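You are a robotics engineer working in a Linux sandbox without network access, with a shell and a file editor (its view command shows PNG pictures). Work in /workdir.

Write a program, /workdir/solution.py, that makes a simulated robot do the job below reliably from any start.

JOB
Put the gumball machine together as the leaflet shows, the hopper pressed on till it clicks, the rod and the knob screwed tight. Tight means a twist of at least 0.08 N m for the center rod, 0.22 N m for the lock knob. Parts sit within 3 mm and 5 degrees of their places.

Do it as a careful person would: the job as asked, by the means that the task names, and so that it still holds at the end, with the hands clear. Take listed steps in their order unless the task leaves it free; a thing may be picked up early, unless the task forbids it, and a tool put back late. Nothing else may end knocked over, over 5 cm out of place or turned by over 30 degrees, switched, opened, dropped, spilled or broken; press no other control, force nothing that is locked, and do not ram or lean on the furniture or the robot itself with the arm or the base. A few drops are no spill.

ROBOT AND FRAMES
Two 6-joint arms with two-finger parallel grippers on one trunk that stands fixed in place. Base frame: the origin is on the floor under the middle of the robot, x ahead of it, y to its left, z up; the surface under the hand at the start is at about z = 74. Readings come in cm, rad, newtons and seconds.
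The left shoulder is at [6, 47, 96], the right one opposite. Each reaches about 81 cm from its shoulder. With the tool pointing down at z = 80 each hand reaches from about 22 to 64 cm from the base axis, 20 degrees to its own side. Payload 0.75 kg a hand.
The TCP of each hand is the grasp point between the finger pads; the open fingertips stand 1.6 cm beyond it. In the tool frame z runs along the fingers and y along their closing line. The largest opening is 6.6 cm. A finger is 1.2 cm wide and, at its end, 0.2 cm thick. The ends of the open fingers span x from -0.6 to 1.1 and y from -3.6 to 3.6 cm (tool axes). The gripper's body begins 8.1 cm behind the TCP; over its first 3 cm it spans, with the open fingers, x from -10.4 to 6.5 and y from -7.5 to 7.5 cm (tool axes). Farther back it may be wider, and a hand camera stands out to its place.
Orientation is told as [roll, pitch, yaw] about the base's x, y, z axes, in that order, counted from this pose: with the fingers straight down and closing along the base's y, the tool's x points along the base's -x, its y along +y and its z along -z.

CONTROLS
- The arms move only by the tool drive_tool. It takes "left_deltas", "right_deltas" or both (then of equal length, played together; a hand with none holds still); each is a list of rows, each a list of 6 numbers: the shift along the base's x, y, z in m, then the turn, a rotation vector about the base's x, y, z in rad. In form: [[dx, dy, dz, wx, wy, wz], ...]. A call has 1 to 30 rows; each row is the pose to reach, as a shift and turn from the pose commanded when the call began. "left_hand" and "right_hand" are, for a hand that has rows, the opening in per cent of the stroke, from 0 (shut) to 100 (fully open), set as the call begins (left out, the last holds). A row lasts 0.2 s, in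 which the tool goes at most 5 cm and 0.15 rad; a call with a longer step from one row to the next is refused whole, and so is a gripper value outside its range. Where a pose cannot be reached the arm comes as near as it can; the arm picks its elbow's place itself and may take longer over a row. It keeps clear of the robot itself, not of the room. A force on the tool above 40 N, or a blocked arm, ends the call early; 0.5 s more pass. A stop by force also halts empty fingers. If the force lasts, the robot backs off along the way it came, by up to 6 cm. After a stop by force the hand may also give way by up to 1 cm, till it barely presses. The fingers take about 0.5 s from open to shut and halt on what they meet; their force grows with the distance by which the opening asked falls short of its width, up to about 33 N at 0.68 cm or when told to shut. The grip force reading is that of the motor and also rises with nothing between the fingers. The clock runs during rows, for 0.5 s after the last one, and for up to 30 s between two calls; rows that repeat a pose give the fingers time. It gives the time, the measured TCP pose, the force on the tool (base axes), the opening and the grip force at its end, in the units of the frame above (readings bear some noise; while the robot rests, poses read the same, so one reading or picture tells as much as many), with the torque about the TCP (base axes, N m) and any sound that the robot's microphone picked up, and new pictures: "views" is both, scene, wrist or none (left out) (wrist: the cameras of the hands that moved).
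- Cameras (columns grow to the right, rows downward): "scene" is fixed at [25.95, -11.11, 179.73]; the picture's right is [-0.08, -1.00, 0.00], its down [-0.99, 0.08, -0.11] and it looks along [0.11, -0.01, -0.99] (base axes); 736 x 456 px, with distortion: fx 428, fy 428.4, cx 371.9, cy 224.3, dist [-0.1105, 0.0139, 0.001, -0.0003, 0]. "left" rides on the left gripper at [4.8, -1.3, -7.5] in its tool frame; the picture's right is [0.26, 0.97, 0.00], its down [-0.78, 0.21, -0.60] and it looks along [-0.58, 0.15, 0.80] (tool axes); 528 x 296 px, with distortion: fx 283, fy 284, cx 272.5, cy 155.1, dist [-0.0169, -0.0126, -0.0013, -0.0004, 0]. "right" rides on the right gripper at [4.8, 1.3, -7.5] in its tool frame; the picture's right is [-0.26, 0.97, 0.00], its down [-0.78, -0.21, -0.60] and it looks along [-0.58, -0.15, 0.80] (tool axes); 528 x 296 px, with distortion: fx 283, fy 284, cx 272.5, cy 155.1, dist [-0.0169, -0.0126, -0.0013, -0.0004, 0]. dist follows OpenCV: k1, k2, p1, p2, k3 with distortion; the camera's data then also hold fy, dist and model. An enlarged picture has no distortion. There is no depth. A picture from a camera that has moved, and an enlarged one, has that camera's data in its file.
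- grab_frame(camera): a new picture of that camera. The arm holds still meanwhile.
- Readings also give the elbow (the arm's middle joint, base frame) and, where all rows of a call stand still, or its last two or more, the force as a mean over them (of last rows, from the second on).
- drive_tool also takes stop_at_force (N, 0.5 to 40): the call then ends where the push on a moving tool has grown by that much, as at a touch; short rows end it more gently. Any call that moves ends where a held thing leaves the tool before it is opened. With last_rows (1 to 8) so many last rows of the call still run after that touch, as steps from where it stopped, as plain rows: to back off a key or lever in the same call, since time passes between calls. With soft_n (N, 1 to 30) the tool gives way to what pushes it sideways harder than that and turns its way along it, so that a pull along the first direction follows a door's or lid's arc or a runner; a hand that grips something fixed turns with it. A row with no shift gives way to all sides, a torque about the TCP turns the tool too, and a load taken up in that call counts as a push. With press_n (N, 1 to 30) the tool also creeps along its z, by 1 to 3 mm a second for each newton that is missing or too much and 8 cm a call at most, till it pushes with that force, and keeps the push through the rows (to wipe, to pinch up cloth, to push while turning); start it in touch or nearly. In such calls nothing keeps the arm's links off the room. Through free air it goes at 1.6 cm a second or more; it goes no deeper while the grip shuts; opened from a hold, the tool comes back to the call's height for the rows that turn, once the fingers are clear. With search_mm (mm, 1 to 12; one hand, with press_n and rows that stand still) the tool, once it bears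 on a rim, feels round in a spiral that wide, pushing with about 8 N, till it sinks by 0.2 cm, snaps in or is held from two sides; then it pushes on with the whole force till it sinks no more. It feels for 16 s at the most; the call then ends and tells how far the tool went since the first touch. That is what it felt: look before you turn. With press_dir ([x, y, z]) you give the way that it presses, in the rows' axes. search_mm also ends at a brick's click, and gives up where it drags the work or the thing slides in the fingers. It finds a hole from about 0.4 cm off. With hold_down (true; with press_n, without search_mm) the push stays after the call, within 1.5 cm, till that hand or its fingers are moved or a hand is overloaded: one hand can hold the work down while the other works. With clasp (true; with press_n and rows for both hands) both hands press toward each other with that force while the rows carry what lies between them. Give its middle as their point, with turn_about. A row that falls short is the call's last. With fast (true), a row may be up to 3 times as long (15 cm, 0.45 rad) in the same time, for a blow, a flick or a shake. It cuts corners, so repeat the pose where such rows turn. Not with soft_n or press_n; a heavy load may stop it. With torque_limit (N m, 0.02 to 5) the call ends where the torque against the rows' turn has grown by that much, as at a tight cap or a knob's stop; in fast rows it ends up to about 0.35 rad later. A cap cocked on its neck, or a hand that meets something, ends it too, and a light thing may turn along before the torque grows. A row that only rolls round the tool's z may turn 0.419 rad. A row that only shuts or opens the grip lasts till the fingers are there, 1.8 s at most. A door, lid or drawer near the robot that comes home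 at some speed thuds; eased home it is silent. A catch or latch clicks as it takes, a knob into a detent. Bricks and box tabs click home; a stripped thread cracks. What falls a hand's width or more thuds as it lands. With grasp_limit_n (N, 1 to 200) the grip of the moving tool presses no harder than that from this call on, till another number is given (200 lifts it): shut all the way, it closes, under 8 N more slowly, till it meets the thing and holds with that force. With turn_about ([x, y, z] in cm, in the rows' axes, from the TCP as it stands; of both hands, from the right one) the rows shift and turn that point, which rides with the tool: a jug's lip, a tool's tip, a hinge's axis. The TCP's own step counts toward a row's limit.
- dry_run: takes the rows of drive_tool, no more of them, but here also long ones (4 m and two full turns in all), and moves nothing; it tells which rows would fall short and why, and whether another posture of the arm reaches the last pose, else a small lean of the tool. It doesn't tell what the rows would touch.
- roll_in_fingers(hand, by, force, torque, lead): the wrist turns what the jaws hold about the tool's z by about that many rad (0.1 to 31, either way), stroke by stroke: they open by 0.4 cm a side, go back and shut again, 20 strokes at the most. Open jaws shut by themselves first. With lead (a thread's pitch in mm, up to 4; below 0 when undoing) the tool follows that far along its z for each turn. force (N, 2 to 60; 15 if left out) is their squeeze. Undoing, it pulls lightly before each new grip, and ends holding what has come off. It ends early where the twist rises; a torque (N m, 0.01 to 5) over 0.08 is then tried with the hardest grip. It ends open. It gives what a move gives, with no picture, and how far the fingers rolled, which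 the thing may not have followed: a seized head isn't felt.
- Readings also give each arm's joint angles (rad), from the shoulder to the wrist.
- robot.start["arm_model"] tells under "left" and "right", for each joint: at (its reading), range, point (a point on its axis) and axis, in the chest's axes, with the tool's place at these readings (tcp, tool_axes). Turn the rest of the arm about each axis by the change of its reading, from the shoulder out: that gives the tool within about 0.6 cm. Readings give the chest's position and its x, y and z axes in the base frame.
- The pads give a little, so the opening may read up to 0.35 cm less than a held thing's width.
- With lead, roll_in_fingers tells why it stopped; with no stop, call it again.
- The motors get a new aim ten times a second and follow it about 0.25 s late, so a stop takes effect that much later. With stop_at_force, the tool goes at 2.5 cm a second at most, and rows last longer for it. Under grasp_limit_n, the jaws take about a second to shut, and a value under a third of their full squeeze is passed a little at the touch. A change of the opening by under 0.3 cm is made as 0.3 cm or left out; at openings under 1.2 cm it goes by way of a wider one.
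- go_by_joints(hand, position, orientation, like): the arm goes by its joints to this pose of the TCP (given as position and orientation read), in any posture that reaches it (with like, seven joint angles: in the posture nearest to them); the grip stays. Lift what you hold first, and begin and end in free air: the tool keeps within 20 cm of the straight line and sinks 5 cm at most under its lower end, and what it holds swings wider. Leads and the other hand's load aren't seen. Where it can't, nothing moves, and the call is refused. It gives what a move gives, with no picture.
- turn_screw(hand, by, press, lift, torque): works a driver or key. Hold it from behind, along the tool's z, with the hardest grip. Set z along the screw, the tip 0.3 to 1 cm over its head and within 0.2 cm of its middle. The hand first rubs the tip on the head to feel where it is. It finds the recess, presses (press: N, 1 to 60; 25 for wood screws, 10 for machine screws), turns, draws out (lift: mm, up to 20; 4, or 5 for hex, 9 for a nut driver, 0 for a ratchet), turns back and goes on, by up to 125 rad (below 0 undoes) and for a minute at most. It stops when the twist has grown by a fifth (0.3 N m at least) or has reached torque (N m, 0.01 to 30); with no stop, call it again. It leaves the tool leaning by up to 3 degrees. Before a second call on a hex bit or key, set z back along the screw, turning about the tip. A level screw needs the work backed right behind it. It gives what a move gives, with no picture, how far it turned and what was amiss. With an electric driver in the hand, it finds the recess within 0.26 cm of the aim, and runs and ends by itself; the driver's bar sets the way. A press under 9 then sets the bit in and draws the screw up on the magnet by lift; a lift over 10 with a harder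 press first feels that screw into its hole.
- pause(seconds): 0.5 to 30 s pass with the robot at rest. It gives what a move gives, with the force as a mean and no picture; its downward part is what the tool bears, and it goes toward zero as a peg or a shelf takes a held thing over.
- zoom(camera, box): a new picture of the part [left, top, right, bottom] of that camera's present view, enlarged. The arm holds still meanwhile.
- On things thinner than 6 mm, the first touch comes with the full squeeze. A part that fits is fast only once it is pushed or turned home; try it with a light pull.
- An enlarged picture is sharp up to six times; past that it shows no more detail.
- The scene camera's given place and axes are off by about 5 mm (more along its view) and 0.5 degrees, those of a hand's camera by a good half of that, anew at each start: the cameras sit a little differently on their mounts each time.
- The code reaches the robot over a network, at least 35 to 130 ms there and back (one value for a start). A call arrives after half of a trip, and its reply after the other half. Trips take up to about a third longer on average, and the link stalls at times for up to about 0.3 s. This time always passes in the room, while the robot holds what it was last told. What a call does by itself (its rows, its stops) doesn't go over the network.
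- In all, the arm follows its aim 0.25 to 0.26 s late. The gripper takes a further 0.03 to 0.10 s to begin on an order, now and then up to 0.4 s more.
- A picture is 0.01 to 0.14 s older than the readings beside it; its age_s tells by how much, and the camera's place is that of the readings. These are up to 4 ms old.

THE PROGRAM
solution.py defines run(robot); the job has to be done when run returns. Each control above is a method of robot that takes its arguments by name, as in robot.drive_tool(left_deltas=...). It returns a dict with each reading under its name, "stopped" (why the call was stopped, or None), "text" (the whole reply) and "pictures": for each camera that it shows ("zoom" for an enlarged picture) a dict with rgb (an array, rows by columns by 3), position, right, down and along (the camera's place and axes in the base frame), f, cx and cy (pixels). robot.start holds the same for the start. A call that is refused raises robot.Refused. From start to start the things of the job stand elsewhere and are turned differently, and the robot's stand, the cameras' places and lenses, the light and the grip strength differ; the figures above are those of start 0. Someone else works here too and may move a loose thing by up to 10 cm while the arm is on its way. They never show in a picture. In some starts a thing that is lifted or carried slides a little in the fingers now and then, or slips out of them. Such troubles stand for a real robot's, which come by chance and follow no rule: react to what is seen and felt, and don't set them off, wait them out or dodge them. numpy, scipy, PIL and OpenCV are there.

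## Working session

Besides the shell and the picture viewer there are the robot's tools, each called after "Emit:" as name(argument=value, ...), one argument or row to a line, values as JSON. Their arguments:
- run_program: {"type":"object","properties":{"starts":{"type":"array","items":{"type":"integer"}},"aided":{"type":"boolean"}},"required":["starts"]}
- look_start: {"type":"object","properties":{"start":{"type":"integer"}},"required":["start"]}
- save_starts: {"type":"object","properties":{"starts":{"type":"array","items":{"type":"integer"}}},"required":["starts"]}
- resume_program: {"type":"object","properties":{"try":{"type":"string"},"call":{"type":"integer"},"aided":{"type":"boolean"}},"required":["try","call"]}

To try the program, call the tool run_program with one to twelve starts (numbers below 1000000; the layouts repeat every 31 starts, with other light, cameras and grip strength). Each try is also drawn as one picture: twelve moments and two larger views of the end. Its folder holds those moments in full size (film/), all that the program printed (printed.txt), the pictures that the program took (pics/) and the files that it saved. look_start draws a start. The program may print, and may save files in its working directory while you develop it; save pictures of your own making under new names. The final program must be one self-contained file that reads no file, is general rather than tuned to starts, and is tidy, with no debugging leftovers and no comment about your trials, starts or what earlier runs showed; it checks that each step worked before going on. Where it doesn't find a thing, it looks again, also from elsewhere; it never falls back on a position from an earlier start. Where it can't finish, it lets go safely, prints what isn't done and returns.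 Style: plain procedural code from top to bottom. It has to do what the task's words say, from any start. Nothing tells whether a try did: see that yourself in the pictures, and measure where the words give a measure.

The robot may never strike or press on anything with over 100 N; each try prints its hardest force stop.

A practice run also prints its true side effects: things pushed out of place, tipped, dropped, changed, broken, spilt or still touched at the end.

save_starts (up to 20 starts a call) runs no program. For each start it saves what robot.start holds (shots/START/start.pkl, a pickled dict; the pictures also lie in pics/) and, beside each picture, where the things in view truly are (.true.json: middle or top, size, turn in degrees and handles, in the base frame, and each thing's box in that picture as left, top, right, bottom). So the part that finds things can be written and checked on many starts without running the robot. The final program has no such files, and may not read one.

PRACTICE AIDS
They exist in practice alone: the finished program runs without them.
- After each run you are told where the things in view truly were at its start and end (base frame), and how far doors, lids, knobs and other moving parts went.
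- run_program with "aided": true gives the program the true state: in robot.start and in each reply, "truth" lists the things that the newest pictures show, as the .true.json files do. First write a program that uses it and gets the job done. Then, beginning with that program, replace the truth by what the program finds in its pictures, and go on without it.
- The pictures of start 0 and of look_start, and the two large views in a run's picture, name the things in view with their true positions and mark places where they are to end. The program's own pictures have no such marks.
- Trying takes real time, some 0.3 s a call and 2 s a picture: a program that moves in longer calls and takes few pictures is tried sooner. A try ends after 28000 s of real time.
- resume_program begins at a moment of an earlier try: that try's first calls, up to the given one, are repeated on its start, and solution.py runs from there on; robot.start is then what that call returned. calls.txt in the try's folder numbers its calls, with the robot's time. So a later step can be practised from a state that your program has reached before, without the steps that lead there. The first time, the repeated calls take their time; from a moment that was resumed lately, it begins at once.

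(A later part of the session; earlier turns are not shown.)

```bash
cd /workdir; cat src/e_moving.py src/f_handling.py
```

```text
# ---------------------------------------------------------------- moving

SPAN = 59.7
FULL_OPENING = 6.6
SLACK = np.array([0.0035, 0.014, 0.008, 0.0045, 0.0045, 0.0045])
BACK_OFF = np.array([0.015, 0.05, 0.03, 0.03, 0.03, 0.03])
BODIES = {"base": (5.0, 5.0, 0.3, 9.0), "cup": (2.5, 2.4, 0, 3.8), "mechanism": (2.8, 1.9, 0, 4.5), "hopper": (5.2, 5.2, 0, 5.0),
          "wheel": (0, 0, 3.4, 2.5), "plate": (0, 0, 3.4, 1.6), "rod": (0, 0, 0.8, 11.0), "globe": (0, 0, 6.0, 9.6),
          "ring": (0, 0, 4.4, 1.2), "lid": (0, 0, 4.85, 3.1), "knob": (0, 0, 1.4, 2.1), "stand": (2.6, 2.6, 0, 2.5)}
PLINTH = (6.4, 6.4, 0, 1.1)
HAND_POINTS = np.vstack([np.mgrid[-3:3:3j, -7.5:7.5:7j, -12:-8.1:2j].reshape(3, -1).T,
                         np.mgrid[3:6.8:2j, -3.5:3.5:3j, -11:-7.3:2j].reshape(3, -1).T,
                         np.mgrid[-10.4:-5:3j, -4:4:4j, -11:-8.1:2j].reshape(3, -1).T,
                         np.mgrid[-14:-11:2j, -4:4:4j, -16:-11:2j].reshape(3, -1).T,
                         np.mgrid[-4:4:3j, -4:4:3j, -26:-14:4j].reshape(3, -1).T])


class Trouble(Exception):
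    pass


def hand_points(width):
    fingers = [(x, side * (width / 2 + y), z) for side in (1, -1) for z, x0, x1, thick in
               ((1.5, -0.15, 0.85, 0.2), (0, -0.7, 1.2, 0.85), (-1.6, -1.3, 1.5, 1.55), (-3.3, -1.9, 1.8, 2.3), (-5.3, -2.7, 3.2, 2.9))
               for x in (x0, x1) for y in (0, thick)]
    return np.vstack([HAND_POINTS, fingers])


def arm_points(hand, tool, points):
    """These points of the tool, and points on the underside of the forearm, when the tool has this pose."""
    joints, wrist = joints_for(hand, tool), SHOULDER[hand] + wrist_of(hand, tool)
    axes = turn([0, 0, joints[0]])
    elbow = SHOULDER[hand] + axes @ turn([0, joints[1], 0]) @ LINKS[1]
    line = np.linspace(wrist, elbow, 8) - 4.5 * UP
    return np.vstack([apply(tool, points), line + 3.5 * axes[:, 1], line, line - 3.5 * axes[:, 1]])


def obstacles(world, without=()):
    """The things that stand in the room, each as its pose and the rounded box about it."""
    return [(placed(world, name), body) for name, body in list(BODIES.items()) + [("base", PLINTH)]
            if name in world["local"] and name not in without and world["parent"][name] not in HANDS]


def sideways_gap(thing, points):
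    place, (x, y, radius, _) = thing
    local = np.abs((points[..., :2] - place[:2, 3]) @ turn([0, 0, yaw_of(place)])[:2, :2]) - [x, y]
    return np.linalg.norm(np.maximum(local, 0), axis=-1) + np.minimum(local.max(-1), 0) - radius


def gap_to(thing, points):
    return np.maximum(sideways_gap(thing, points), points[:, 2] - thing[0][2, 3] - thing[1][3]).min()


def clearance(world, things, points):
    """The least distance from these points to the things and to what leans behind the parts."""
    return min([(world["back"] + 0.3 * (points[:, 2] - TABLE_Z) - points[:, 0]).min()] + [gap_to(thing, points) for thing in things])


def in_reach(hand, tool, span=SPAN):
    joints = joints_for(hand, tool)
    return 22 < length(wrist_of(hand, tool)) < span and abs(joints[3]) < 1.2 and 0.3 < joints[4] < 2.1 and abs(joints[5]) < 2.6


def heading(hand, point):
    return float(np.arctan2(point[1] - SHOULDER[hand][1], point[0] - SHOULDER[hand][0]))


def raised(t, height):
    return pose(UP * height) @ t


def joints_to(world, hand, goal):
    """The joint readings at which the tool truly is at the goal; a goal that is too far is drawn in."""
    goal = goal @ inverse(world["local"][hand])
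    wrist = wrist_of(hand, goal)
    too_far = max(1 - np.sqrt(max((SPAN + 0.3) ** 2 - wrist[2] ** 2, 1)) / length(wrist[:2]), 0)
    return joints_for(hand, pose(-too_far * wrist * [1, 1, 0]) @ goal) - world["offsets"][hand]


def percent(width):
    return float(np.clip(100 * width / FULL_OPENING, 0, 100))


def drive(world, hand, aims, width=None, **options):
    """Plays a list of joint aims as rows, with more rows put in where a step would be too long."""
    path = [world["aim"][hand]]
    for aim in aims:
        step = difference(forward(hand, aim)[0], forward(hand, path[-1])[0])
        path += list(np.linspace(path[-1], aim, 2 + int(max(length(step[:3]) / 4.5, length(step[3:]) / 0.135)))[1:])
    if width is not None:
        options[hand + "_hand"] = percent(width)
    for first in range(1, len(path), 22):
        start = forward(hand, world["aim"][hand])[0]
        rows = [(difference(forward(hand, aim)[0], start) * [0.01, 0.01, 0.01, 1, 1, 1]).tolist() for aim in path[first:first + 22]]
        reply = call(world, "drive_tool", **{hand + "_deltas": rows}, **options)
        world["aim"][hand] = path[first:first + 22][-1]
        if reply["stopped"]:
            resume_from_reading(world, hand)
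            break
    return reply


def resume_from_reading(world, hand):
    world["aim"][hand] = joints_for(hand, world["read"][hand]) + world["bias"][hand]


def glide(world, hand, goals, pace=3.5, free=True, **options):
    """Goes along straight lines through the goals. Each joint is led by the slack that its friction makes."""
    joints, here, aims = joints_for(hand, world["read"][hand]), placed(world, hand), []
    for goal in goals:
        step, first, last = difference(goal, here), joints_to(world, hand, here), joints_to(world, hand, goal)
        count = 1 + int(max(length(step[:3]) / pace, np.abs(last - first).max() / 0.12, length(step[3:]) / 0.12))
        shares = np.arange(1, count + 1) / count
        if goal is goals[-1]:
            shares = np.r_[shares[:-1], 1 - np.array([0.45, 0.15, 0, 0]) / count]
        for share in shares:
            rot = forward(hand, first + share * (last - first) + world["offsets"][hand])[0] @ world["local"][hand]
            after = joints_to(world, hand, pose(here[:3, 3] + share * step[:3], rot[:3, :3]))
            world["way"][hand] = np.where(np.abs(after - joints) > 0.002, np.sign(after - joints), world["way"][hand])
            joints = after
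            aims.append(joints + world["bias"][hand] + SLACK * world["way"][hand])
        here = goal
    reply = drive(world, hand, aims, **options)
    if free and not reply["stopped"]:
        world["bias"][hand] = world["bias"][hand] + 0.8 * (joints - joints_for(hand, world["read"][hand]))
    return reply


def settle(world, hand, goal, point, tolerance, tries=8, scale=1.0):
    """Brings a point of the tool close to where the goal has it, coming each time from above and from the same side."""
    for attempt in range(tries):
        joints = joints_to(world, hand, goal)
        way = np.where(joints_to(world, hand, raised(goal, -1)) - joints > 1e-3, 1.0, -1.0)
        way[[0, 3, 5]] = -1
        rest = joints + world["bias"][hand] + SLACK * way
        world["way"][hand] = way
        drive(world, hand, [rest - way * BACK_OFF * scale * share for share in (1, 1, 1, 0.6, 0.3, 0.1, 0, 0)])
        world["bias"][hand] = world["bias"][hand] + (0.9 if attempt == 0 else 0.5) * (joints - joints_for(hand, world["read"][hand]))
        miss = apply(placed(world, hand), point) - apply(goal, point)
        if length(miss[:2]) < tolerance and abs(miss[2]) < max(2 * tolerance, 0.12):
            return True
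    return False


def carried_points(world, hand):
    """Points of a hand and of what it holds, in the tool's frame."""
    points = hand_points(opening(world, hand))
    if hand in world["held"]:
        points = np.vstack([points, apply(inverse(placed(world, hand)), outline(world, world["held"][hand]))])
    return points


def travel(world, hand, goal, **options):
    """Goes up, over everything that stands on the way, and down to the goal."""
    here, points, things = placed(world, hand), carried_points(world, hand), obstacles(world)
    first, last = joints_to(world, hand, here), joints_to(world, hand, goal)
    height = min(here[2, 3], goal[2, 3])
    for share in np.linspace(0, 1, 25):
        level = pose((here[:3, 3] + share * (goal[:3, 3] - here[:3, 3])) * [1, 1, 0], forward(hand, first + share * (last - first))[0][:3, :3])
        while height < 112:
            spots = arm_points(hand, raised(level, height), points)
            if min([spots[:, 2].min() - TABLE_Z] + [gap_to(thing, spots) for thing in things]) > 2.2:
                break
            height += 0.5
    goals = [raised(end, height - end[2, 3]) for end in (here, goal) if end[2, 3] < height - 0.3]
    if here[2, 3] >= height - 0.3 and goals and length(difference(goal, here)[:2]) < 0.5:
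        goals = []
    return glide(world, hand, goals + [goal], **options)


def park(world, hand):
    side = np.sign(SHOULDER[hand][1])
    goal = pose([30, 58 * side, 106], turn([0, 0, 0.4 * side]) @ DOWN)
    if length(difference(goal, placed(world, hand))[:3]) > 4:
        glide(world, hand, [raised(placed(world, hand), max(104 - placed(world, hand)[2, 3], 0)), goal], pace=4.2)


def set_fingers(world, hand, width, rows=4, **options):
    return drive(world, hand, [world["aim"][hand]] * rows, width, **options)


def calibrate(world, hand):
    """Finds how the hand's camera sits, from the fingers in its own pictures."""
    for width in (FULL_OPENING, 3.0):
        set_fingers(world, hand, width)
        tips = [(x, y * (width / 2 + 2), z) for x, z in ((-1.5, 2), (2, -1)) for y in (1, -1)]
        observe(world, snap(world, hand, apply(placed(world, hand), tips)), hand)
    set_fingers(world, hand, FULL_OPENING)


def view_pose(world, hand, name, yaw):
    """A free pose from which the hand's camera has a part in view, with the hand turned as near to this yaw as it can."""
    middle, things, points = apply(placed(world, name), MESHES[name]["middle"]), obstacles(world), hand_points(FULL_OPENING)
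    nearest = 13 + 1.3 * MESHES[name]["radius"]
    towards = heading(hand, middle)
    yaws = towards + np.linspace(-2.4, 2.4, 17)
    choices = [(abs(wrap(way - yaw)) + 3 * lean + extra / 6, way, lean, nearest + extra)
               for way in np.r_[yaw, yaws] for lean in (0, 0.15, 0.3, 0.45) for extra in (0, 3, 6, 10, 15)]
    for _, way, lean, distance in sorted(choices):
        rot = turn([0, 0, way]) @ turn([0, -lean, 0]) @ DOWN
        tool = pose(middle - rot @ (world["mount"][hand][:3, 3] + distance * np.array([-0.47, -0.1 * world["mount"][hand][1, 3], 0.87])), rot)
        if in_reach(hand, tool, SPAN - 1) and clearance(world, things, arm_points(hand, tool, points)) > 2.5:
            return tool
    raise Trouble(f"there is no place from which to look at the {name}")


# ---------------------------------------------------------------- picking up and putting down

# For each part: the height of the fingertips, the width between them, the opening on the way there, and for a
# part that is taken by its wall the wall's distance from the middle.
GRIPS = {"base": (6.2, 0.58, 3.0, 4.91), "cup": (2.0, 4.8, 6.6, 0), "mechanism": (3.3, 2.27, 4.2, 0), "hopper": (1.8, 0.96, 3.0, 0),
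         "wheel": (1.2, 2.14, 4.2, 0), "plate": (0.6, 3.4, 5.2, 0), "rod": (4.6, 1.39, 4.6, 0), "globe": (8.95, 0.3, 2.4, 3.72),
         "ring": (0.35, 1.08, 3.0, 3.86), "lid": (2.0, 3.17, 5.2, 0), "knob": (0.35, 2.8, 5.0, 0)}
GRIP_STEPS = {"base": 4, "cup": 4, "mechanism": 2, "rod": 6}
TIP = np.array([0.3, 0, 1.5])


def grips(name):
    """The poses, in a part's frame, in which a tool can hold it, each with its lean."""
    height, _, _, wall = GRIPS[name]
    count = GRIP_STEPS.get(name, 24)
    tip = TIP * [0.5 if name in ("rod", "knob") else 1, 1, 1]
    for lean in (0, 0.17, 0.33, 0.48, 0.62, 0.75):
        for yaw in np.arange(count) * 2 * np.pi / count:
            for side in ((1, -1) if wall else (0,)):
                spot = turn([0, 0, yaw]) @ [0, side * wall, height + 0.4 * lean] + [0, 0.39 * (name == "mechanism"), 0]
                rot = turn([0, 0, yaw]) @ turn([0, -lean, 0]) @ DOWN
                if name != "base" or spot[1] > -1:
                    yield pose(spot - rot @ tip + turn([0, 0, yaw]) @ [0.8 * lean, 0, 0], rot), lean


def grip_cost(world, things, hand, name, tool):
    """How awkward it is to have the hand at this pose; None where it can't be."""
    if not in_reach(hand, tool):
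        return None
    points = arm_points(hand, tool, hand_points(GRIPS[name][2]))
    room = min(clearance(world, things, points), points[:len(HAND_POINTS), 2].min() - TABLE_Z - 1)
    if room < 0.6:
        return None
    return 0.2 * abs(joints_for(hand, tool)[5]) + 0.5 * max(3 - room, 0) + 0.15 * max(length(wrist_of(hand, tool)) - 56, 0)


def grip_choices(world, name, hands=HANDS, upright=False):
    """The ways to pick up a part where it is, best first, as (cost, hand, tool pose in the part's frame)."""
    place, things, choices = placed(world, name), obstacles(world, [name]), []
    for grip, lean in grips(name):
        for hand in hands:
            cost = None if upright and lean else grip_cost(world, things, hand, name, place @ grip)
            if cost is not None:
                choices.append((cost + 2.5 * lean + 0.3 * (hand == "left"), hand, grip))
    return sorted(choices, key=lambda choice: choice[0])


def look_at(world, hand, name, extra=1.0):
    return observe(world, snap(world, hand, outline(world, name, extra)), name)


def pick(world, name, hand, grip):
    """Looks at a part, takes it with this grip and lifts it a little. Tells whether it is held."""
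    _, width, wide, _ = GRIPS[name]
    park(world, HANDS[hand == "left"])
    travel(world, hand, view_pose(world, hand, name, yaw_of(placed(world, name) @ grip @ pose(rot=DOWN))), width=FULL_OPENING)
    if not (look_at(world, hand, name, 3.0) and look_at(world, hand, name)):
        return False
    above = BODIES[name][3] - GRIPS[name][0] + 1.5
    travel(world, hand, raised(placed(world, name) @ grip, min(above, 4.5 if name != "rod" else 99)))
    look_at(world, hand, name)
    set_fingers(world, hand, wide, 2)
    settle(world, hand, raised(placed(world, name) @ grip, above), TIP, 0.25, 2)
    glide(world, hand, [raised(placed(world, name) @ grip, 0.3)], pace=1.0)
    look_at(world, hand, name)
    settle(world, hand, placed(world, name) @ grip, TIP, 0.08, 4, 0.7)
    print("   pick miss", (difference(placed(world, hand), placed(world, name) @ grip) * [10, 10, 10, 57, 57, 57]).round(1))  # DBG
    set_fingers(world, hand, 0, 6)
    print("   width", opening(world, hand))  # DBG
    take_along(world, hand, name, grip)
    glide(world, hand, [raised(placed(world, hand), 4)], pace=1.5)
    return look_at(world, hand, name) and look_at(world, hand, name)


def take_along(world, hand, name, grip):
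    """Hangs a part on the hand whose fingers have just shut on it and drawn it to their middle."""
    local = inverse(placed(world, hand)) @ placed(world, name)
    local[1, 3] -= apply(local @ grip, TIP)[1]
    set_frame(world, name, hand, local, np.zeros(6))
    world["held"][hand] = name
    loosen_grip(world, hand, 1.5)


def loosen_grip(world, hand, scale):
    """Allows for the held part having slid or swung between the fingers."""
    name = world["held"][hand]
    local, carry = world["local"][name], np.eye(6)
    carry[:3, 3:] = np.cross(np.eye(3), local[:3, 3] - TIP).T
    spread = scale * np.array([0.13, 0.06, 0.13, 0.06 if GRIPS[name][3] else 0.025, 0.05, 0.04])
    change = np.kron(np.eye(2), local[:3, :3].T) @ carry * spread
    world["doubt"][SLOT[name], SLOT[name]] += change @ change.T


def let_go(world, hand, parent, spread):
    name = world["held"].pop(hand)
    hang(world, name, parent)
    loosen(world, name, spread)
    set_fingers(world, hand, GRIPS[name][1] + 1.0, 4, grasp_limit_n=200)


# ---------------------------------------------------------------- making room and bringing things within reach

WORK_REACH = 51.5


def footprint(name, place):
    """Points round the outside of a part as it stands at this place."""
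    x, y, radius, _ = PLINTH if name == "base" else BODIES[name]
    angles = (np.arange(24) + 0.5) * np.pi / 12
    ways = np.column_stack([np.cos(angles), np.sin(angles), np.zeros(24)])
    return apply(place, np.clip(ways * 1.6, -1, 1) * [x, y, 0] + ways * radius)


def mark_out(world):
    """Takes the area that the parts span as the place to work in."""
    points = np.vstack([footprint(name, placed(world, name)) for name in BODIES])
    world["area"] = ConvexHull(points[:, :2]).equations
    world["back"] = max(points[:, 0].max() + 1.5, placed(world, "stand")[0, 3] + 9)


def inside_area(world, points):
    return -(points[..., :2] @ world["area"][:, :2].T + world["area"][:, 2]).max(-1)


def spot_grid():
    return np.mgrid[20:72:1.25, -55:35:1.25, TABLE_Z:TABLE_Z + 1].reshape(3, -1).T


def from_shoulder(points):
    return np.linalg.norm(points[..., :2] - SHOULDER["right"][:2], axis=-1)


def plan_site(world):
    """Where to slide the base so that the right hand can work upright over it, and which parts lie in its way."""
    base, sites = placed(world, "base"), spot_grid()
    rim = footprint("base", base) - base[:3, 3]
    sites = sites[(from_shoulder(sites) < WORK_REACH - 0.7) & (inside_area(world, sites[:, None] + rim).min(1) > -1.0)]
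    shares = np.linspace(0, 1, 15)[:, None, None]
    shifts = shares * (sites - base[:3, 3])
    cost = 0.12 * np.linalg.norm(sites - base[:3, 3], axis=1) + 0.15 * np.abs(from_shoulder(sites) - 48)
    gaps = {}
    for name in BODIES:
        if name not in ("base", "rod") and world["parent"][name] == "table":
            gaps[name] = sideways_gap((base, PLINTH), footprint(name, placed(world, name)) - shifts[3:, :, None]).min((0, 2))
            cost += (gaps[name] < 1.2) * {"stand": 100, "globe": 6, "hopper": 4}.get(name, 3) + 0.5 * ramp(gaps[name], 4, 1)
    best = cost.argmin()
    return sites[best], [name for name in gaps if gaps[name][best] < 1.2]


def plan_relay(world, name, lane=()):
    """A way to pick up a part and a free place for it from which the right hand can fit it."""
    things, spots = obstacles(world, [name]) + list(lane), spot_grid()
    size = length(footprint(name, pose()).max(0)) if BODIES[name][0] else BODIES[name][2]
    gaps = np.min([sideways_gap(thing, spots) for thing in things], axis=0) - size
    from_base = np.linalg.norm(spots[:, :2] - placed(world, "base")[:2, 3], axis=1)
    costs = 2 * ramp(gaps, 6, 1) + 2 * ramp(from_base, 19, 11) + ramp(from_shoulder(spots), 52, 58) + 0.02 * np.abs(spots[:, 1])
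    usable = (gaps > 1.0) & (inside_area(world, spots) > min(size, 4.5) - 1) & (from_shoulder(spots) < 57.5)
    spots = spots[usable][np.argsort(costs[usable])]
    costs, tried, best = np.sort(costs[usable]), [], None
    for cost, hand, grip in grip_choices(world, name):
        kind = (hand, round(grip[2, 2], 2))
        if tried.count(kind) >= 2 or best and cost > best[0]:
            continue
        tried.append(kind)
        reach = np.linalg.norm(spots[:, :2] - SHOULDER[hand][:2], axis=1) < 57.5 + 21 * np.sqrt(1 - min(grip[2, 2] ** 2, 1))
        for spot, spot_cost in list(zip(spots[reach], costs[reach]))[:60:4]:
            for swing in (0, 0.4, -0.4, 0.9, -0.9):
                place = pose(spot, yaw=heading(hand, spot) + swing - yaw_of(grip @ pose(rot=DOWN)))
                there = grip_cost(world, things, hand, name, place @ grip)
                if there is not None and (best is None or cost + there + spot_cost < best[0]) and plan_fitting(world, name, place, True):
                    best = (cost + there + spot_cost, hand, grip, place)
    return best and best[1:]


def tool_for(world, hand, place):
    """The tool's pose that has the held part at this place."""
    return place @ inverse(world["local"][world["held"][hand]])


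def stand_on_table(world, name, spread):
    place = world["local"][name]
    set_frame(world, name, "table", pose(place[:3, 3] * [1, 1, 0], yaw=yaw_of(place)), [spread, spread, 0, 0, 0, 0.2 * spread])


def put_down(world, hand, place):
    name = world["held"][hand]
    travel(world, hand, tool_for(world, hand, raised(place, 3)))
    loosen(world, name, [0.05, 0.05, 0.05, 0.01, 0.01, 0.01])
    look_at(world, hand, name)
    settle(world, hand, tool_for(world, hand, raised(place, 0.3)), TIP, 0.3, 2)
    glide(world, hand, [tool_for(world, hand, raised(place, -0.25))], pace=0.3, free=False)
    let_go(world, hand, "table", np.zeros(6))
    stand_on_table(world, name, 0.3)
    glide(world, hand, [raised(placed(world, hand), BODIES[name][3] - GRIPS[name][0] + 2.5)], pace=1.5)
```

```bash
cd /workdir; cat src/g_fitting.py src/h_screwing.py dev/devrun.py dev/xlib4.py dev/load.py dev/truth.py dev/mont.py dev/py
```

```text
# ---------------------------------------------------------------- fitting the parts

# For each part, in the leaflet's order: what it goes on, its place in the base's frame, in how many turns it fits
# there, and how far it slides in. For a screwed part the place is where it stands on the start of its thread.
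SEATS = {"cup": ("base", (0, 0.73, 4.19), 2, 0.55), "mechanism": ("base", (0, -4.91, 4.48), 1, 4.5),
         "hopper": ("base", (0, 0, 8.5), 4, 0.55), "wheel": ("hopper", (0, 0, 9.6), 6, 3.9),
         "plate": ("wheel", (0, 0, 10.5), 3, 1.6), "rod": ("hopper", (0, 0, 12.9), 12, 0.6),
         "globe": ("hopper", (0, 0, 9.6), 12, 1.85), "ring": ("hopper", (0, 0, 18.5), 12, 0.75),
         "lid": ("rod", (0, 0, 19.1), 12, 4.2), "knob": ("rod", (0, 0, 22.6), 12, 0.7)}
ROD_TOP = 23.3


def plan_fitting(world, name, place, any_will_do=False):
    """An upright grip for the right hand on a part at this place, and the seat in the base's frame that goes with it."""
    _, spot, count, _ = SEATS[name]
    base, things, best = placed(world, "base"), obstacles(world, [name]), None
    top = ROD_TOP + 1 if name in ("globe", "ring", "lid", "knob") else spot[2] + 5
    for grip, lean in grips(name):
        if lean:
            break
        here = grip_cost(world, things, "right", name, place @ grip)
        if here is None or best and here > best[0]:
            continue
        for yaw in np.arange(count) * 2 * np.pi / count:
            tool = raised(base @ pose(spot, yaw=yaw) @ grip, top - spot[2])
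            if in_reach("right", tool, SPAN + 1.5):
                cost = here + 0.4 * abs(wrap(yaw_of(tool @ pose(rot=DOWN)) - 0.4)) + 0.1 * max(length(wrist_of("right", tool)) - 57, 0)
                if best is None or cost < best[0]:
                    best = (cost, grip, pose(spot, yaw=yaw))
        if best and any_will_do:
            break
    return best and best[1:]


def seat_pose(world, name, seat):
    """Where a part belongs. One that slides over another is centred on that one."""
    place, host = placed(world, "base") @ seat, placed(world, SEATS[name][0])
    if SEATS[name][0] != "base":
        place[:3, 3] = apply(host, UP * (inverse(host) @ place)[2, 3])
    return place


def off_seat(world, name, seat):
    return difference(placed(world, name), seat_pose(world, name, seat))


def machine(world):
    return ["base"] + [name for name in SEATS if world["parent"][name] in MESHES]


def watch_pose(world, target, way=-np.pi / 2):
    """A pose of the left hand, clear of the right one, whose camera sees this point from the side."""
    things, points = obstacles(world), hand_points(FULL_OPENING)
    other = arm_points("right", placed(world, "right"), carried_points(world, "right"))
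    choices = [(abs(wrap(yaw - way)) + distance / 12 + 1.5 * abs(lean - 0.45), yaw, lean, distance)
               for yaw in heading("left", target) + np.linspace(-0.9, 0.9, 13) for lean in (0.75, 0.6, 0.45, 0.3, 0.15)
               for distance in (30, 33, 36, 40, 45)]
    for _, yaw, lean, distance in sorted(choices):
        rot = turn([0, 0, yaw]) @ turn([0, -lean, 0]) @ DOWN
        tool = pose(target - rot @ (world["mount"]["left"][:3, 3] + distance * np.array([-0.62, 0.08, 0.78])), rot)
        spots = arm_points("left", tool, points)
        if in_reach("left", tool, SPAN - 1) and clearance(world, things, spots) > 3 and np.linalg.norm(spots[:, None] - other, axis=2).min() > 8:
            return tool
    raise Trouble("the left hand has no place from which to watch")


def watch(world, camera, names):
    """Measures several parts in one picture. Gives the names of those that were seen."""
    view = snap(world, camera, np.vstack([outline(world, name, 0.7) for name in names]))
    return [name for name in names if observe(world, view, name)]


def watch_seat(world, camera, name):
    """Measures a part and those under it in a picture enlarged on the place where they meet."""
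    radius = 0.75 * max(BODIES[name][:3]) + 1.8
    view = snap(world, camera, placed(world, name)[:3, 3] + np.mgrid[-radius:radius:2j, -radius:radius:2j, -3:3:2j].reshape(3, -1).T)
    return [other for other in dict.fromkeys([name] + machine(world)[::-1]) if observe(world, view, other)]


def nudge(world, shift, angle=0.0, wait=0, **options):
    """Shifts the right hand's aim and turns it about its own axis, leaving the lead on each joint as it is."""
    first = world["aim"]["right"]
    last = joints_for("right", pose(shift) @ forward("right", first)[0]) + [0, 0, 0, 0, 0, angle]
    return drive(world, "right", [first] * wait + [last] * 3, **options)


def bring_over(world, name, seat):
    """Carries the held part over the machine and has both hands' cameras measure it there."""
    entry = SEATS[name][3]
    top = max(placed(world, other)[2, 3] + BODIES[other][3] for other in machine(world))
    height = max(entry + 2, top + 1.2 - seat_pose(world, name, seat)[2, 3])
    travel(world, "right", tool_for(world, "right", raised(seat_pose(world, name, seat), height)))
    travel(world, "left", watch_pose(world, seat_pose(world, name, seat)[:3, 3] + UP * entry), width=FULL_OPENING)
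    loosen_grip(world, "right", 1.5)
    watch(world, "right", [name] + machine(world)[::-1])
    watch(world, "left", machine(world) + [name])
    report(world, "over", name, seat)  # DBG


def line_up(world, name, seat, offset):
    """Holds the part just over the mouth of its seat, as exactly as the cameras can tell."""
    goal = lambda gap: tool_for(world, "right", pose(offset + UP * (SEATS[name][3] + gap)) @ seat_pose(world, name, seat))
    glide(world, "right", [goal(1.0)], pace=1.5)
    for attempt in range(5):
        settle(world, "right", goal(0.4), world["local"][name][:3, 3], 0.05)
        loosen_grip(world, "right", 0.15)
        for camera in HANDS:
            watch_seat(world, camera, name)
        report(world, "lined", name, seat)  # DBG
        miss = off_seat(world, name, seat)
        if length(miss[:2] - offset[:2]) < 0.06 + 0.01 * attempt and length(miss[3:]) < 0.025:
            return


def lower(world, name, seat):
    """Lowers the part in short steps until it bears on something. Tells whether that is its seat."""
    start, sent, lag = world["read"]["right"][2, 3], 0.0, 0.0
    while lag < 0.55 and off_seat(world, name, seat)[2] > -0.6:
        on_rod = name == "lid" and sent > 1.2
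        nudge(world, -0.35 * UP, **({"grasp_limit_n": 4, "width": 0} if on_rod else {}))
        sent += 0.35
        lag = sent - start + world["read"]["right"][2, 3]
        print("    low", round(sent, 2), round(lag, 2), (off_seat(world, name, seat)[:3] * 10).round(1), world["reply"]["right_mean force"])  # DBG
    nudge(world, UP * max(lag - 0.15, 0))
    loosen_grip(world, "right", 0.5)
    for camera in HANDS:
        watch_seat(world, camera, name)
    report(world, "lowered", name, seat)  # DBG
    return sits(world, name, seat)


def sits(world, name, seat):
    miss = off_seat(world, name, seat)
    return length(miss[:2]) < 0.28 and abs(miss[2]) < 0.28 and length(miss[3:5]) < 0.07


# ---------------------------------------------------------------- screwing

# For each screwed part: its number of flats, and the twist (N m, as read) to which it is tightened.
THREADS = {"rod": (6, 0.2), "knob": (12, 0.33)}
PITCH = 0.1
STROKE = np.pi / 3


def roll(world, angle, wait=0, **options):
    """Turns the right hand about its own axis. It follows the thread down and gives way to what pushes it."""
    axes = turn([0, 0, world["aim"]["right"][0]])
    force = (world["reply"].get("right_mean force") or np.zeros(3)) @ axes
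    give = axes @ ((force - np.clip(force, -3, 3)) * [0.012, 0.08, 0.04])
    return nudge(world, give - UP * PITCH * max(angle, 0) / (2 * np.pi), angle, wait, **options)


def twist_felt(world, samples):
    return float(np.mean([call(world, "pause", seconds=0.5)["right_moment"][2] for _ in range(samples)]))


def fix_aim(world, hand):
    """Has the robot command exactly the pose that this program takes for the commanded one."""
    aim = forward(hand, world["aim"][hand])[0]
    call(world, "go_by_joints", hand=hand, position=aim[:3, 3].tolist(),
         orientation=Rotation.from_matrix(aim[:3, :3] @ DOWN).as_euler("xyz").tolist())


def straddle(world, name):
    """Sets the open fingers on both sides of a part that stands on its thread, square to two flats."""
    flats, place = THREADS[name][0], placed(world, name)
    tools = [place @ pose(yaw=2 * np.pi * k / flats) @ pose([0.1, 0, GRIPS[name][0] + TIP[2]], DOWN) for k in range(flats)]
    tool = min(tools, key=lambda tool: abs(joints_for("right", tool)[5] + STROKE / 2))
    grip = inverse(place) @ tool
    set_fingers(world, "right", GRIPS[name][2], 2)
    glide(world, "right", [raised(tool, 0.3)], pace=1.0)
    for camera in HANDS:
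        watch_seat(world, camera, name)
    settle(world, "right", placed(world, name) @ grip, TIP * [0, 0, 1], 0.06, 8, 0.7)
    world["way"]["right"] = np.zeros(6)
    drive(world, "right", [joints_for("right", world["read"]["right"]) + world["bias"]["right"]] * 2)


def screw_down(world, name):
    """Runs a part down its thread in short strokes and tightens it. Tells whether it got tight."""
    width, tight = GRIPS[name][1], THREADS[name][1]
    fix_aim(world, "right")
    straddle(world, name)
    turned, twist_now = 0.0, 0.0
    while turned < 2 * np.pi * 9 and twist_now < tight:
        seated = twist_now > 0.075
        set_fingers(world, "right", 0, 3, grasp_limit_n=200 if seated else 14)
        stroke = 0.0
        while stroke < STROKE - 0.01 and twist_now < tight:
            step = min(STROKE / 15 if seated else STROKE / 3, STROKE - stroke)
            reply = roll(world, step, **({"grasp_limit_n": 200, "width": 0} if seated else {}))
            stroke += step
            if seated or reply["right_moment"][2] > 0.06 or opening(world, "right") > width + 0.05:
                twist_now = twist_felt(world, 5)
                seated = seated or twist_now > 0.075
            print("   ", round(np.degrees(turned + stroke)), round(twist_now, 3), reply["right_moment"][2], reply["right_mean force"], opening(world, "right"), tr(name))  # DBG
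        turned += stroke
        roll(world, -stroke if twist_now < tight else 0, 2, width=width + 1.3)
    return twist_now >= tight



# ---- dev harness
import pickle,traceback,time
LOG=[]; OBS=[]; TRUTH={}
import builtins
DBG=open('dbg.txt','w')
def print(*a,**k):
    builtins.print(*a,file=DBG,flush=True)
def say(*a):
    print(*a); builtins.print(*a)
np.set_printoptions(precision=2,suppress=True,linewidth=200)
class Proxy:
    def __init__(s,r): s.r=r; s.start=r.start; s.Refused=r.Refused; s.note(r.start)
    def note(s,rep):
        t=rep.get('truth')
        if t:
            for x in (t if isinstance(t,list) else t['things']):
                n=x['name'].split()[-1]
                if n in MESHES and 'foot_top_z' in x: TRUTH[n]=x
    def __getattr__(s,n):
        def f(**kw):
            rep=getattr(s.r,n)(**kw); s.note(rep); LOG.append((n,kw,{k:v for k,v in rep.items() if k not in('pictures',)}))
            extra=[l for l in rep['text'].split('\n') if not l.startswith(('left','right','chest','clock','truth','picture','zoom','1','2','3','4','5','6')) and l.strip()]
            if n not in('zoom','grab_frame') and (extra or rep['stopped']): print('   #%d %s: %s'%(len(LOG),n,' | '.join(extra)[:420]))
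            return rep
        return f
_measure=measure
def measure(world,view,name):
    before=placed(world,name); f=_measure(world,view,name)
    OBS.append(dict(call=len(LOG),name=name,view={k:v for k,v in view.items() if k not in('image','looks')},before=before,fit=f,
        frames={n:placed(world,n) for n in world['local']},parent=dict(world['parent']),width={h:opening(world,h) for h in HANDS},doubt=None if f is None else f['rates']@world['doubt']@f['rates'].T))
    if VERBOSE: print('   obs%d #%d %s %s'%(len(OBS)-1,len(LOG),view['camera'],name),'none' if f is None else 'n%d m%.2f s%.0f %s'%(f['count'],f['merit'],f['surprise'],(f['step']*[10,10,10,57,57,57]).round(1)))
    return f
VERBOSE=True
def from_truth(world):
    for n,x in TRUTH.items():
        set_frame(world,n,'table',pose([x['centre'][0],x['centre'][1],x['foot_top_z'][0]-74],yaw=np.radians(x['yaw']-90*(n=='rod'))),[.3,.3,0,0,0,.03])
    x=TRUTH['rod']; set_frame(world,'stand','table',pose([x['centre'][0],x['centre'][1],0]),[.3,.3,0,0,0,.03])
    world['back']=x['centre'][0]+11
def tell(world,*names):
    for n in names:
        x=TRUTH[n]; T=placed(world,n); c=apply(T,[0,0,BODIES[n][3]/2])
        print('   TRUE',n,x['centre'],x['yaw'],'tilt',x['tilt'],x['foot_top_z'],'| est',c.round(2),round(np.degrees(yaw_of(T)),1),'tilt',round(np.degrees(tilt_of(T)),1))
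def run(robot):
    t0=time.process_time()
    try: main(Proxy(robot))
    except Exception: say(traceback.format_exc()[-700:])
    finally: pickle.dump(dict(log=LOG,obs=OBS),open('log.pkl','wb')); print('cpu',round(time.process_time()-t0),'calls',len(LOG))
def checkpoint(world,tag):
    w={k:v for k,v in world.items() if k not in('robot',)}
    w['reply']={k:v for k,v in w['reply'].items() if k!='pictures'}; w['lens']={c:{k:v for k,v in l.items() if k!='rgb'} for c,l in w['lens'].items()}
    pickle.dump((w,TRUTH,CALL0[0]+len(LOG)),open('cp_%s.pkl'%tag,'wb')); print('CHECKPOINT',tag,CALL0[0]+len(LOG))
CALL0=[0]
def restore(robot,path):
    w,t,n=pickle.load(open(path,'rb')); w['robot']=robot; w.setdefault('heard',''); TRUTH.update(t); CALL0[0]=n
    return w
def rel(world,name,seat):
    return (difference(inverse(placed(world,'base'))@placed(world,name),seat)*[10,10,10,57,57,57]).round(1)
def true_rel(name):
    if name not in TRUTH or 'base' not in TRUTH: return ''
    b,x=TRUTH['base'],TRUTH[name]; d=turn([0,0,-np.radians(b['yaw'])])@(np.array(x['centre'])-b['centre'])
    return 'true rel %s foot %.1f yaw %.0f tilt %d base %s %s'%(d[:2].round(2),x['foot_top_z'][0]-74,wrap(x['yaw']-b['yaw'],360),x['tilt'],b['centre'][:2],b['yaw'])
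def tr(n): x=TRUTH.get(n); return x and (x['centre'],x['yaw'])
def true_w(name):
    if name not in TRUTH or 'base' not in TRUTH: return ''
    x=TRUTH[name]; b=TRUTH['base']; d=np.array(x['centre'])-b['centre']
    return 'TRUE %s foot %.1f yaw %.0f tilt %d'%(d[:2].round(1),x['foot_top_z'][0]-74,x['yaw']-b['yaw'],x['tilt'])
def report(world,tag,name,seat):
    print('  ',tag,name,(off_seat(world,name,seat)*[10,10,10,57,57,57]).round(1),true_w(name),'w',opening(world,'right'))
def fetch(world,name):
    plan=plan_fitting(world,name,placed(world,name))
    if not plan:
        hand,grip,place=plan_relay(world,name); print('relay',name,hand,place[:3,3],round(np.degrees(tilt_of(grip@pose(rot=DOWN)))))
        assert pick(world,name,hand,grip); put_down(world,hand,place); tell(world,name)
        plan=plan_fitting(world,name,placed(world,name))
    grip,seat=plan
    assert pick(world,name,'right',grip); tell(world,name)
    return seat
import glob,sys,pickle,json,time
sys.path.insert(0,'/workdir/dev')
for f in sorted(glob.glob('/workdir/src/*.py')): exec(compile(open(f).read(),f,'exec'),globals())
from mont import mont
from truth import truth
np.set_printoptions(precision=2,suppress=True,linewidth=200)
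def draw(view,shape,place,others,im=None,col=(0,255,0)):
    im=view['rgb'].copy() if im is None else im
    S=edge_samples(view,shape,place,others)
    for u,v in pixels(view,S['points']): im[int(round(v)),int(round(u))]=col
    return im
def drawall(world,view,names):
    view['pose']=placed(world,eye_of(view['camera'])); im=view['rgb'].copy()
    for n in names:
        sh=finger_mesh(opening(world,n),True) if n in HANDS else MESHES[n]; T=placed(world,n)
        draw(view,sh,T,in_the_way(world,view,n,sh,T),im)
    return im
class _R: pass
def world_of(s):
    r=_R(); r.start=pickle.load(open(f'/workdir/shots/{s}/start.pkl','rb')); w=new_world(r); tr=truth(s)
    for n,x in tr.items(): set_frame(w,n,'table',pose([x['centre'][0],x['centre'][1],x['foot_top_z'][0]-74],yaw=np.radians(x['yaw']-90*(n=='rod'))),[.3,.3,0,0,0,.03])
    x=tr['rod']; set_frame(w,'stand','table',pose([x['centre'][0],x['centre'][1],0]),[.3,.3,0,0,0,.03]); w['back']=x['centre'][0]+11
    return w
def run_dir(r): return glob.glob(f'/workdir/runs/{r}*')[0]
def load_run(r): return pickle.load(open(run_dir(r)+'/log.pkl','rb'))
def obs_view(o):
    v=o['view']; P=v['pose']
    return make_view(dict(rgb=v['rgb'],f=v['f'],cx=v['centre'][0],cy=v['centre'][1],position=P[:3,3],right=P[:3,0],down=P[:3,1],along=P[:3,2]),v['camera'])
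def obs_things(o):
    n=o['name']; sh=finger_mesh(o['width'][n],False) if n in HANDS else MESHES[n]
    oth=[] if n in HANDS else [(MESHES[k],T) for k,T in o['frames'].items() if k in MESHES and k!=n]+[(finger_mesh(o['width'][h],True),o['frames'][h]) for h in HANDS]
    T=o['before']; A=T if o['fit'] is None else twist(o['fit']['step'],apply(T,sh['middle']))@T
    return sh,T,A,oth
def show(r,idx,cols=3,scale=1,gamma=.8,raw=False,prior=False):
    O=load_run(r)['obs'] if isinstance(r,str) else r; ims=[]
    for i in idx:
        o=O[i]; v=obs_view(o); sh,T,A,oth=obs_things(o); im=(255*(v['rgb']/255)**gamma).astype(np.uint8)
        if prior: draw(v,sh,T,oth,im,(255,0,255))
        if not raw: draw(v,sh,A,oth,im)
        cv2.putText(im,'%d %s %s %s'%(i,v['camera'],o['name'],'' if o['fit'] is None else '%.2f'%o['fit']['merit']),(2,12),0,.45,(255,255,0))
        ims.append(cv2.resize(im,(528,int(im.shape[0]*528/im.shape[1])),interpolation=cv2.INTER_AREA) if im.shape[1]>528 else im)
    mont(ims,'/tmp/a.png',cols,scale)
import json,pickle
def truth(s):
    T={}
    for c in ['scene','left','right']:
        for x in json.load(open(f'/workdir/shots/{s%31}/pics/000_{c}.true.json'))['things']:
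            if 'foot_top_z' in x: T[x['name'].split()[-1]]=x
    return {k:v for k,v in T.items() if k in 'base cup mechanism wheel plate globe ring lid hopper rod knob'.split()}
import sys
from PIL import Image, ImageDraw
def mont(files,out,cols=2,scale=1.0,label=True):
    ims=[Image.open(f).convert('RGB') if isinstance(f,str) else Image.fromarray(f) for f in files]
    ims=[i.resize((int(i.width*scale),int(i.height*scale)),Image.LANCZOS) for i in ims]
    w=max(i.width for i in ims);h=max(i.height for i in ims)
    rows=(len(ims)+cols-1)//cols
    W=Image.new('RGB',(w*cols,h*rows))
    for k,i in enumerate(ims):
        if label and isinstance(files[k],str):
            ImageDraw.Draw(i).text((2,2),files[k].split('/')[-1],fill=(255,255,0))
        W.paste(i,((k%cols)*w,(k//cols)*h))
    W.save(out)
if __name__=='__main__':
    mont(sys.argv[4:],sys.argv[1],int(sys.argv[2]),float(sys.argv[3]))
#!/bin/bash
PYTHONPATH=$PYTHONPATH:/workdir/dev exec python3 "$@"
```

```bash
cd /workdir; cat dev/x3.py dev/x2.py dev/x14.py dev/x13.py dev/x12.py dev/x10.py; ls runs | tail -5; ls shots/0 shots/0/*; cat shots/0/pics/*scene*.true.json | head -c 3500
```

```text
def rel(world,name,seat):
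    return (difference(inverse(placed(world,'base'))@placed(world,name),seat)*[10,10,10,57,57,57]).round(1)
def true_rel(name):
    b,x=TRUTH['base'],TRUTH[name]; d=turn([0,0,-np.radians(b['yaw'])])@(np.array(x['centre'])-b['centre'])
    return 'true rel %s foot %.1f yaw %.0f tilt %d base %s %s'%(d[:2].round(2),x['foot_top_z'][0]-74,wrap(x['yaw']-b['yaw'],360),x['tilt'],b['centre'][:2],b['yaw'])
def fetch(world,name):
    plan=plan_fitting(world,name,placed(world,name))
    if not plan:
        hand,grip,place=plan_relay(world,name); print('relay',name,hand,place[:3,3],round(np.degrees(tilt_of(grip@pose(rot=DOWN)))))
        assert pick(world,name,hand,grip); put_down(world,hand,place); tell(world,name)
        plan=plan_fitting(world,name,placed(world,name))
    grip,seat=plan
    assert pick(world,name,'right',grip); tell(world,name)
    return seat
def hover(world,name,seat):
    entry=SEATS[name][2]; B=lambda:placed(world,'base')
    top=max(entry+2,max(placed(world,n)[2,3]+BODIES[n][3] for n in machine(world))+1-(B()@seat)[2,3])
    travel(world,'right',tool_for(world,'right',raised(B()@seat,top)))
    W=watch_pose(world,(B()@seat)[:3,3]+UP*entry); travel(world,'left',W)
    loosen(world,name,[.05,.05,.05,.01,.01,.01])
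    names=machine(world)+[name]
    watch(world,'left',names); watch(world,'right',names[::-1]); print(' hover',rel(world,name,seat),true_rel(name))
    glide(world,'right',[tool_for(world,'right',raised(B()@seat,entry+1))],pace=1.5)
    for k in range(2):
        foot=world['local'][name][:3,3]
        ok=settle(world,'right',tool_for(world,'right',raised(B()@seat,entry+.35)),foot,.06,8,SCALE.get(name,1))
        a=rel(world,name,seat); watch(world,'left',names); watch(world,'right',names[::-1]); print(' settled',ok,a,rel(world,name,seat),true_rel(name))
SCALE={'cup':.7}
def lower(world,name,seat,to,pace=.5):
    r=glide(world,'right',[tool_for(world,'right',raised(placed(world,'base')@seat,to))],pace=pace,free=False)
    a=rel(world,name,seat); loosen(world,name,[.05,.05,.05,.015,.015,.015]); watch(world,'left',machine(world)+[name]); watch(world,'right',[name])
    print(' lowered to',to,a,rel(world,name,seat),true_rel(name),r['right_ft_force'])
def release(world,name,seat):
    let_go(world,'right','base',[.05,.05,.1,.02,.02,.02]); glide(world,'right',[raised(placed(world,'right'),BODIES[name][3]-GRIPS[name][0]+3)],pace=1.5)
    watch(world,'left',machine(world)); watch(world,'right',machine(world)); say(name,'released',rel(world,name,seat),true_rel(name))
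def main(robot):
    world=new_world(robot)
    for h in HANDS: park(world,h)
    call(world,'grab_frame',camera='scene'); from_truth(world); mark_out(world)
    for h in HANDS: calibrate(world,h)
    for h in HANDS:
        travel(world,h,view_pose(world,h,'base',heading(h,placed(world,'base')[:3,3]))); look_at(world,h,'base',3); park(world,h)
    for name in ['cup','mechanism','hopper','wheel','plate']:
        print('=====',name); seat=fetch(world,name); hover(world,name,seat); e=SEATS[name][2]
        lower(world,name,seat,max(e-.5,-.3))
        if e>1: lower(world,name,seat,-.3,1.0)
        if name=='hopper':
            for to in(-1,-2,-3): lower(world,name,seat,to)
            lower(world,name,seat,0)
        release(world,name,seat)
def main(robot):
    world=new_world(robot); from_truth(world)
    for h in HANDS: park(world,h)
    calibrate(world,'right'); hand='right'; name='base'
    for shift in ([-8,-3,0],[6,8,0]):
        shift=np.array(shift,float); B=placed(world,name)
        ch=[c for c in grip_choices(world,name,['right'])]
        _,hand,grip=min(ch,key=lambda c:c[0]-.3*(B[:3,:3]@c[2][:3,3])@shift/length(shift))
        travel(world, hand, view_pose(world, hand, name, yaw_of(placed(world, name) @ grip @ pose(rot=DOWN))), width=FULL_OPENING)
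        look_at(world, hand, name, 3.0)
        travel(world,hand,raised(placed(world,name)@grip,4.5),width=3.0); look_at(world,hand,name)
        glide(world, hand, [placed(world, name) @ grip], pace=1.5); set_fingers(world,hand,0,6)
        hang(world,name,hand); T0=placed(world,hand)
        for k in (1,2,3,4):
            r=glide(world,hand,[pose(shift*k/4+UP*.5)@placed(world,hand)] if 0 else [pose(shift*k/4)@T0],pace=1.0,free=False)
            loosen(world,name,[.2,.2,.2,.03,.03,.03]); look_at(world,hand,name); say(r['right_ft_force'],r['right_moment'],(difference(placed(world,hand),T0)*[1,1,1,57,57,57]).round(1)); tell(world,name)
        hang(world,name,'table'); set_fingers(world,hand,3.0); glide(world,hand,[raised(placed(world,hand),6)])
        T=world['local'][name]; set_frame(world,name,'table',pose(T[:3,3]*[1,1,0],yaw=yaw_of(T)),[.3,.3,0,0,0,.05])
    T0=placed(world,'base'); travel(world,hand,raised(T0@grip,4.5)); look_at(world,hand,name); glide(world, hand, [placed(world, name) @ grip], pace=1.5); set_fingers(world,hand,0,6);T0=placed(world,hand)
    for k in (1,2,3,4):
        r=glide(world,hand,[pose([0,2*k,0])@T0],pace=1.0,free=False)
    set_fingers(world,hand,3.0); glide(world,hand,[raised(placed(world,hand),8)])
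def main(robot):
    world=restore(robot,'/workdir/dev/cp_g.pkl'); hand='right'; park(world,'left')
    for name,z in (('globe',9),('ring',0.6),('lid',1.5)):
        c=placed(world,name)[:3,3]+UP*z
        way={'globe':-.4,'ring':-0.4,'lid':1.3}[name]
        rot=turn([0,0,way])@turn([0,-.55,0])@DOWN
        tool=pose(c-rot@(world['mount'][hand][:3,3]+22*np.array([-.62,-.1,.78])),rot)
        say(name,in_reach(hand,tool),clearance(world,obstacles(world),apply(tool,hand_points(6.6))))
        if in_reach(hand,tool) and clearance(world,obstacles(world),apply(tool,hand_points(6.6)))>2:
            travel(world,hand,tool); look_at(world,hand,name,2); look_at(world,hand,name,.3)
def main(robot):
    world=restore(robot,'/workdir/dev/cp_jlid.pkl'); hand='right'; world['back']+=3
    set_frame(world,'lid','rod',pose([0,0,6.8]),[.05,.05,.1,.01,.01,.01])
    for name in ['knob']:
        print('=====',name); seat=fetch(world,name); world['seat']=seat; checkpoint(world,'h'+name)
        bring_over(world,name,seat); line_up(world,name,seat,np.zeros(3)); ok=lower(world,name,seat)
        checkpoint(world,'i'+name)
        let_go(world,hand,'rod',[.05,.05,.1,.02,.02,.02])
        for c in HANDS: watch_seat(world,c,name)
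        report(world,'released',name,seat); checkpoint(world,'j'+name)
def rows_roll(world,hand,angle,lead_rows=0,step=.13,tail=2,sink=0,**o):
    a=world['aim'][hand]; b=joints_for(hand,raised(forward(hand,a)[0],-sink))+[0,0,0,0,0,angle]
    n=int(abs(angle)/step)+1
    return drive(world,hand,[a]*lead_rows+list(np.linspace(a,b,n+1)[1:])+[b]*tail,**o)
def main(robot):
    world=restore(robot,'/workdir/dev/cp_e.pkl'); name='rod'; seat=world['seat']; hand='right'
    take_again(world,name,seat,-.52,.15,True); say('J6',J(world)[5])
    rad=np.r_[np.cos(J(world)[0]),np.sin(J(world)[0]),0]; tan=np.cross(UP,rad); p0=world['read'][hand]; total=0
    for k in range(34):
        set_fingers(world,hand,0,3,grasp_limit_n=12); w=opening(world,hand); F=[]; M=[]; Lg=[]
        for i in range(3):
            r=rows_roll(world,hand,np.pi/9,sink=.1/18); F.append(r['right_mean force']); M.append(r['right_moment'][2]); Lg.append(np.degrees(world['aim'][hand][5]-J(world)[5])); total+=20
            if Lg[-1]>Lg[0]+.8 or M[-1]>.09: break
        d=difference(world['read'][hand],p0)[:3]*10; F=np.mean(F,0)
        print(k,total,'d',np.array([d@rad,d@tan,d[2]]).round(1),'F',np.array([F@rad,F@tan,F[2]]).round(1),'M',M,'lag',np.array(Lg),w,opening(world,hand),tr(name))
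        if k==26: checkpoint(world,'f')
        if i<2 or M[-1]>.09: break
        rows_roll(world,hand,-np.pi/3,2,width=2.6)
    for k in range(30):
        r=rows_roll(world,hand,np.radians(3),grasp_limit_n=200,width=0); m=twist_now(world); print(k*3+3,round(m,3),np.degrees(world['aim'][hand][5]-J(world)[5]).round(2),r['right_mean force'],opening(world,hand),tr(name),TRUTH['base']['yaw'])
def sync(world,hand):
    T=forward(hand,world['aim'][hand])[0]
    r=call(world,'go_by_joints',hand=hand,position=T[:3,3].tolist(),orientation=Rotation.from_matrix(T[:3,:3]@DOWN).as_euler('xyz').tolist())
    return r
def main(robot):
    world=restore(robot,'/workdir/dev/cp_c.pkl'); name='rod'; seat=world['seat']; hand='right'
    lower2(world,name,seat,.7)
    let_go(world,hand,'hopper',[.03,.03,.03,.01,.01,.02])
    p=world['read'][hand]; t=world['reply']['clock']; r=sync(world,hand); say('sync',(difference(world['read'][hand],p)*[10,10,10,57,57,57]).round(1),r['clock']-t)
    for k in range(3):
        take_again(world,name,seat,-1.05,.15,k==0)
        p0=world['read'][hand]; set_fingers(world,hand,0,6,grasp_limit_n=12); say('shut',(difference(world['read'][hand],p0)*10).round(1)[:3],world['reply']['right_mean force'],opening(world,hand))
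        for i in range(3):
            r=roll(world,hand,.7,.01); say('  ',(difference(world['read'][hand],p0)*10).round(1)[:3],r['right_mean force'],r['right_moment'],opening(world,hand),'pop' in r['text'])
        T=world['local'][name]; y=yaw_of(inverse(placed(world,world['parent'][name]))@placed(world,hand)@pose(rot=DOWN))
        set_frame(world,name,world['parent'][name],pose(T[:3,3]-UP*.033,yaw=y),[.02,.02,.04,.003,.003,.05])
    set_fingers(world,hand,0,4,grasp_limit_n=200)
    checkpoint(world,'e')
    r=nudge(world,hand,[0,0,-1.0]); say('down',r['right_mean force'],tr(name))
    p0=world['read'][hand]
    for k in range(10):
        r=nudge(world,hand,[-.06,.08,0]); say(k+1,(difference(world['read'][hand],p0)*10).round(1)[:3],r['right_mean force'],r['right_moment'],tr(name),'pop' in r['text'])
        if 'pop' in r['text']: break
034_start8
035_start8
036_start8
037_start8
038_start8
shots/0/start.pkl

shots/0:
pics
start.pkl

shots/0/pics:
000_left.json
000_left.png
000_left.true.json
000_right.json
000_right.png
000_right.true.json
000_scene.json
000_scene.png
000_scene.true.json
{"time_s": 0.0, "things": [{"name": "machine base", "centre": [41.5, -11.5, 78.5], "size": [12.8, 12.8, 9.0], "yaw": 14.0, "tilt": 0, "foot_top_z": [74.0, 83.0], "box": [334, 181, 378, 221]}, {"name": "coin cup", "centre": [33.0, 3.4, 75.9], "size": [5.0, 4.8, 3.8], "yaw": -93.0, "tilt": 0, "foot_top_z": [74.0, 77.8], "box": [297, 240, 319, 261]}, {"name": "coin mechanism", "centre": [35.0, 12.0, 76.2], "size": [5.6, 3.7, 4.5], "yaw": 121.0, "tilt": 0, "foot_top_z": [74.0, 78.5], "box": [260, 242, 286, 259]}, {"name": "candy wheel", "centre": [63.9, 2.9, 75.2], "size": [6.8, 6.8, 2.5], "yaw": 34.0, "tilt": 0, "foot_top_z": [74.0, 76.5], "box": [290, 117, 317, 144]}, {"name": "brush plate",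 "centre": [46.6, 14.6, 74.8], "size": [6.8, 6.3, 1.6], "yaw": 11.0, "tilt": 0, "foot_top_z": [74.0, 75.6], "box": [250, 189, 274, 210]}, {"name": "globe", "centre": [55.3, -43.5, 78.8], "size": [11.9, 11.9, 9.6], "yaw": -126.0, "tilt": 0, "foot_top_z": [74.0, 83.6], "box": [466, 119, 516, 167]}, {"name": "sealing ring", "centre": [36.9, -27.3, 74.6], "size": [8.8, 8.8, 1.2], "yaw": 117.0, "tilt": 0, "foot_top_z": [74.0, 75.2], "box": [420, 206, 450, 237]}, {"name": "machine lid", "centre": [37.5, -41.4, 75.5], "size": [9.7, 9.7, 3.1], "yaw": 103.0, "tilt": 0, "foot_top_z": [74.0, 77.1], "box": [467, 198, 507, 237]}, {"name": "hopper", "centre": [46.8, 4.0, 76.5], "size": [10.4, 10.4, 5.0], "yaw": -90.0, "tilt": 0, "foot_top_z": [74.0, 79.0], "box": [280, 174, 325, 218]}, {"name": "center rod", "centre": [58.3, -27.5, 79.9], "size": [1.6, 1.6, 11.0], "yaw": 90.0, "tilt": 0, "foot_top_z": [74.4, 85.4], "box": [420, 125, 430, 143]}, {"name": "lock knob", "centre": [65.8, -11.8, 75.0], "size": [2.8, 2.8, 2.1], "yaw": 93.0, "tilt": 0, "foot_top_z": [74.0, 76.1], "box": [354, 111, 364, 124]}]}
```

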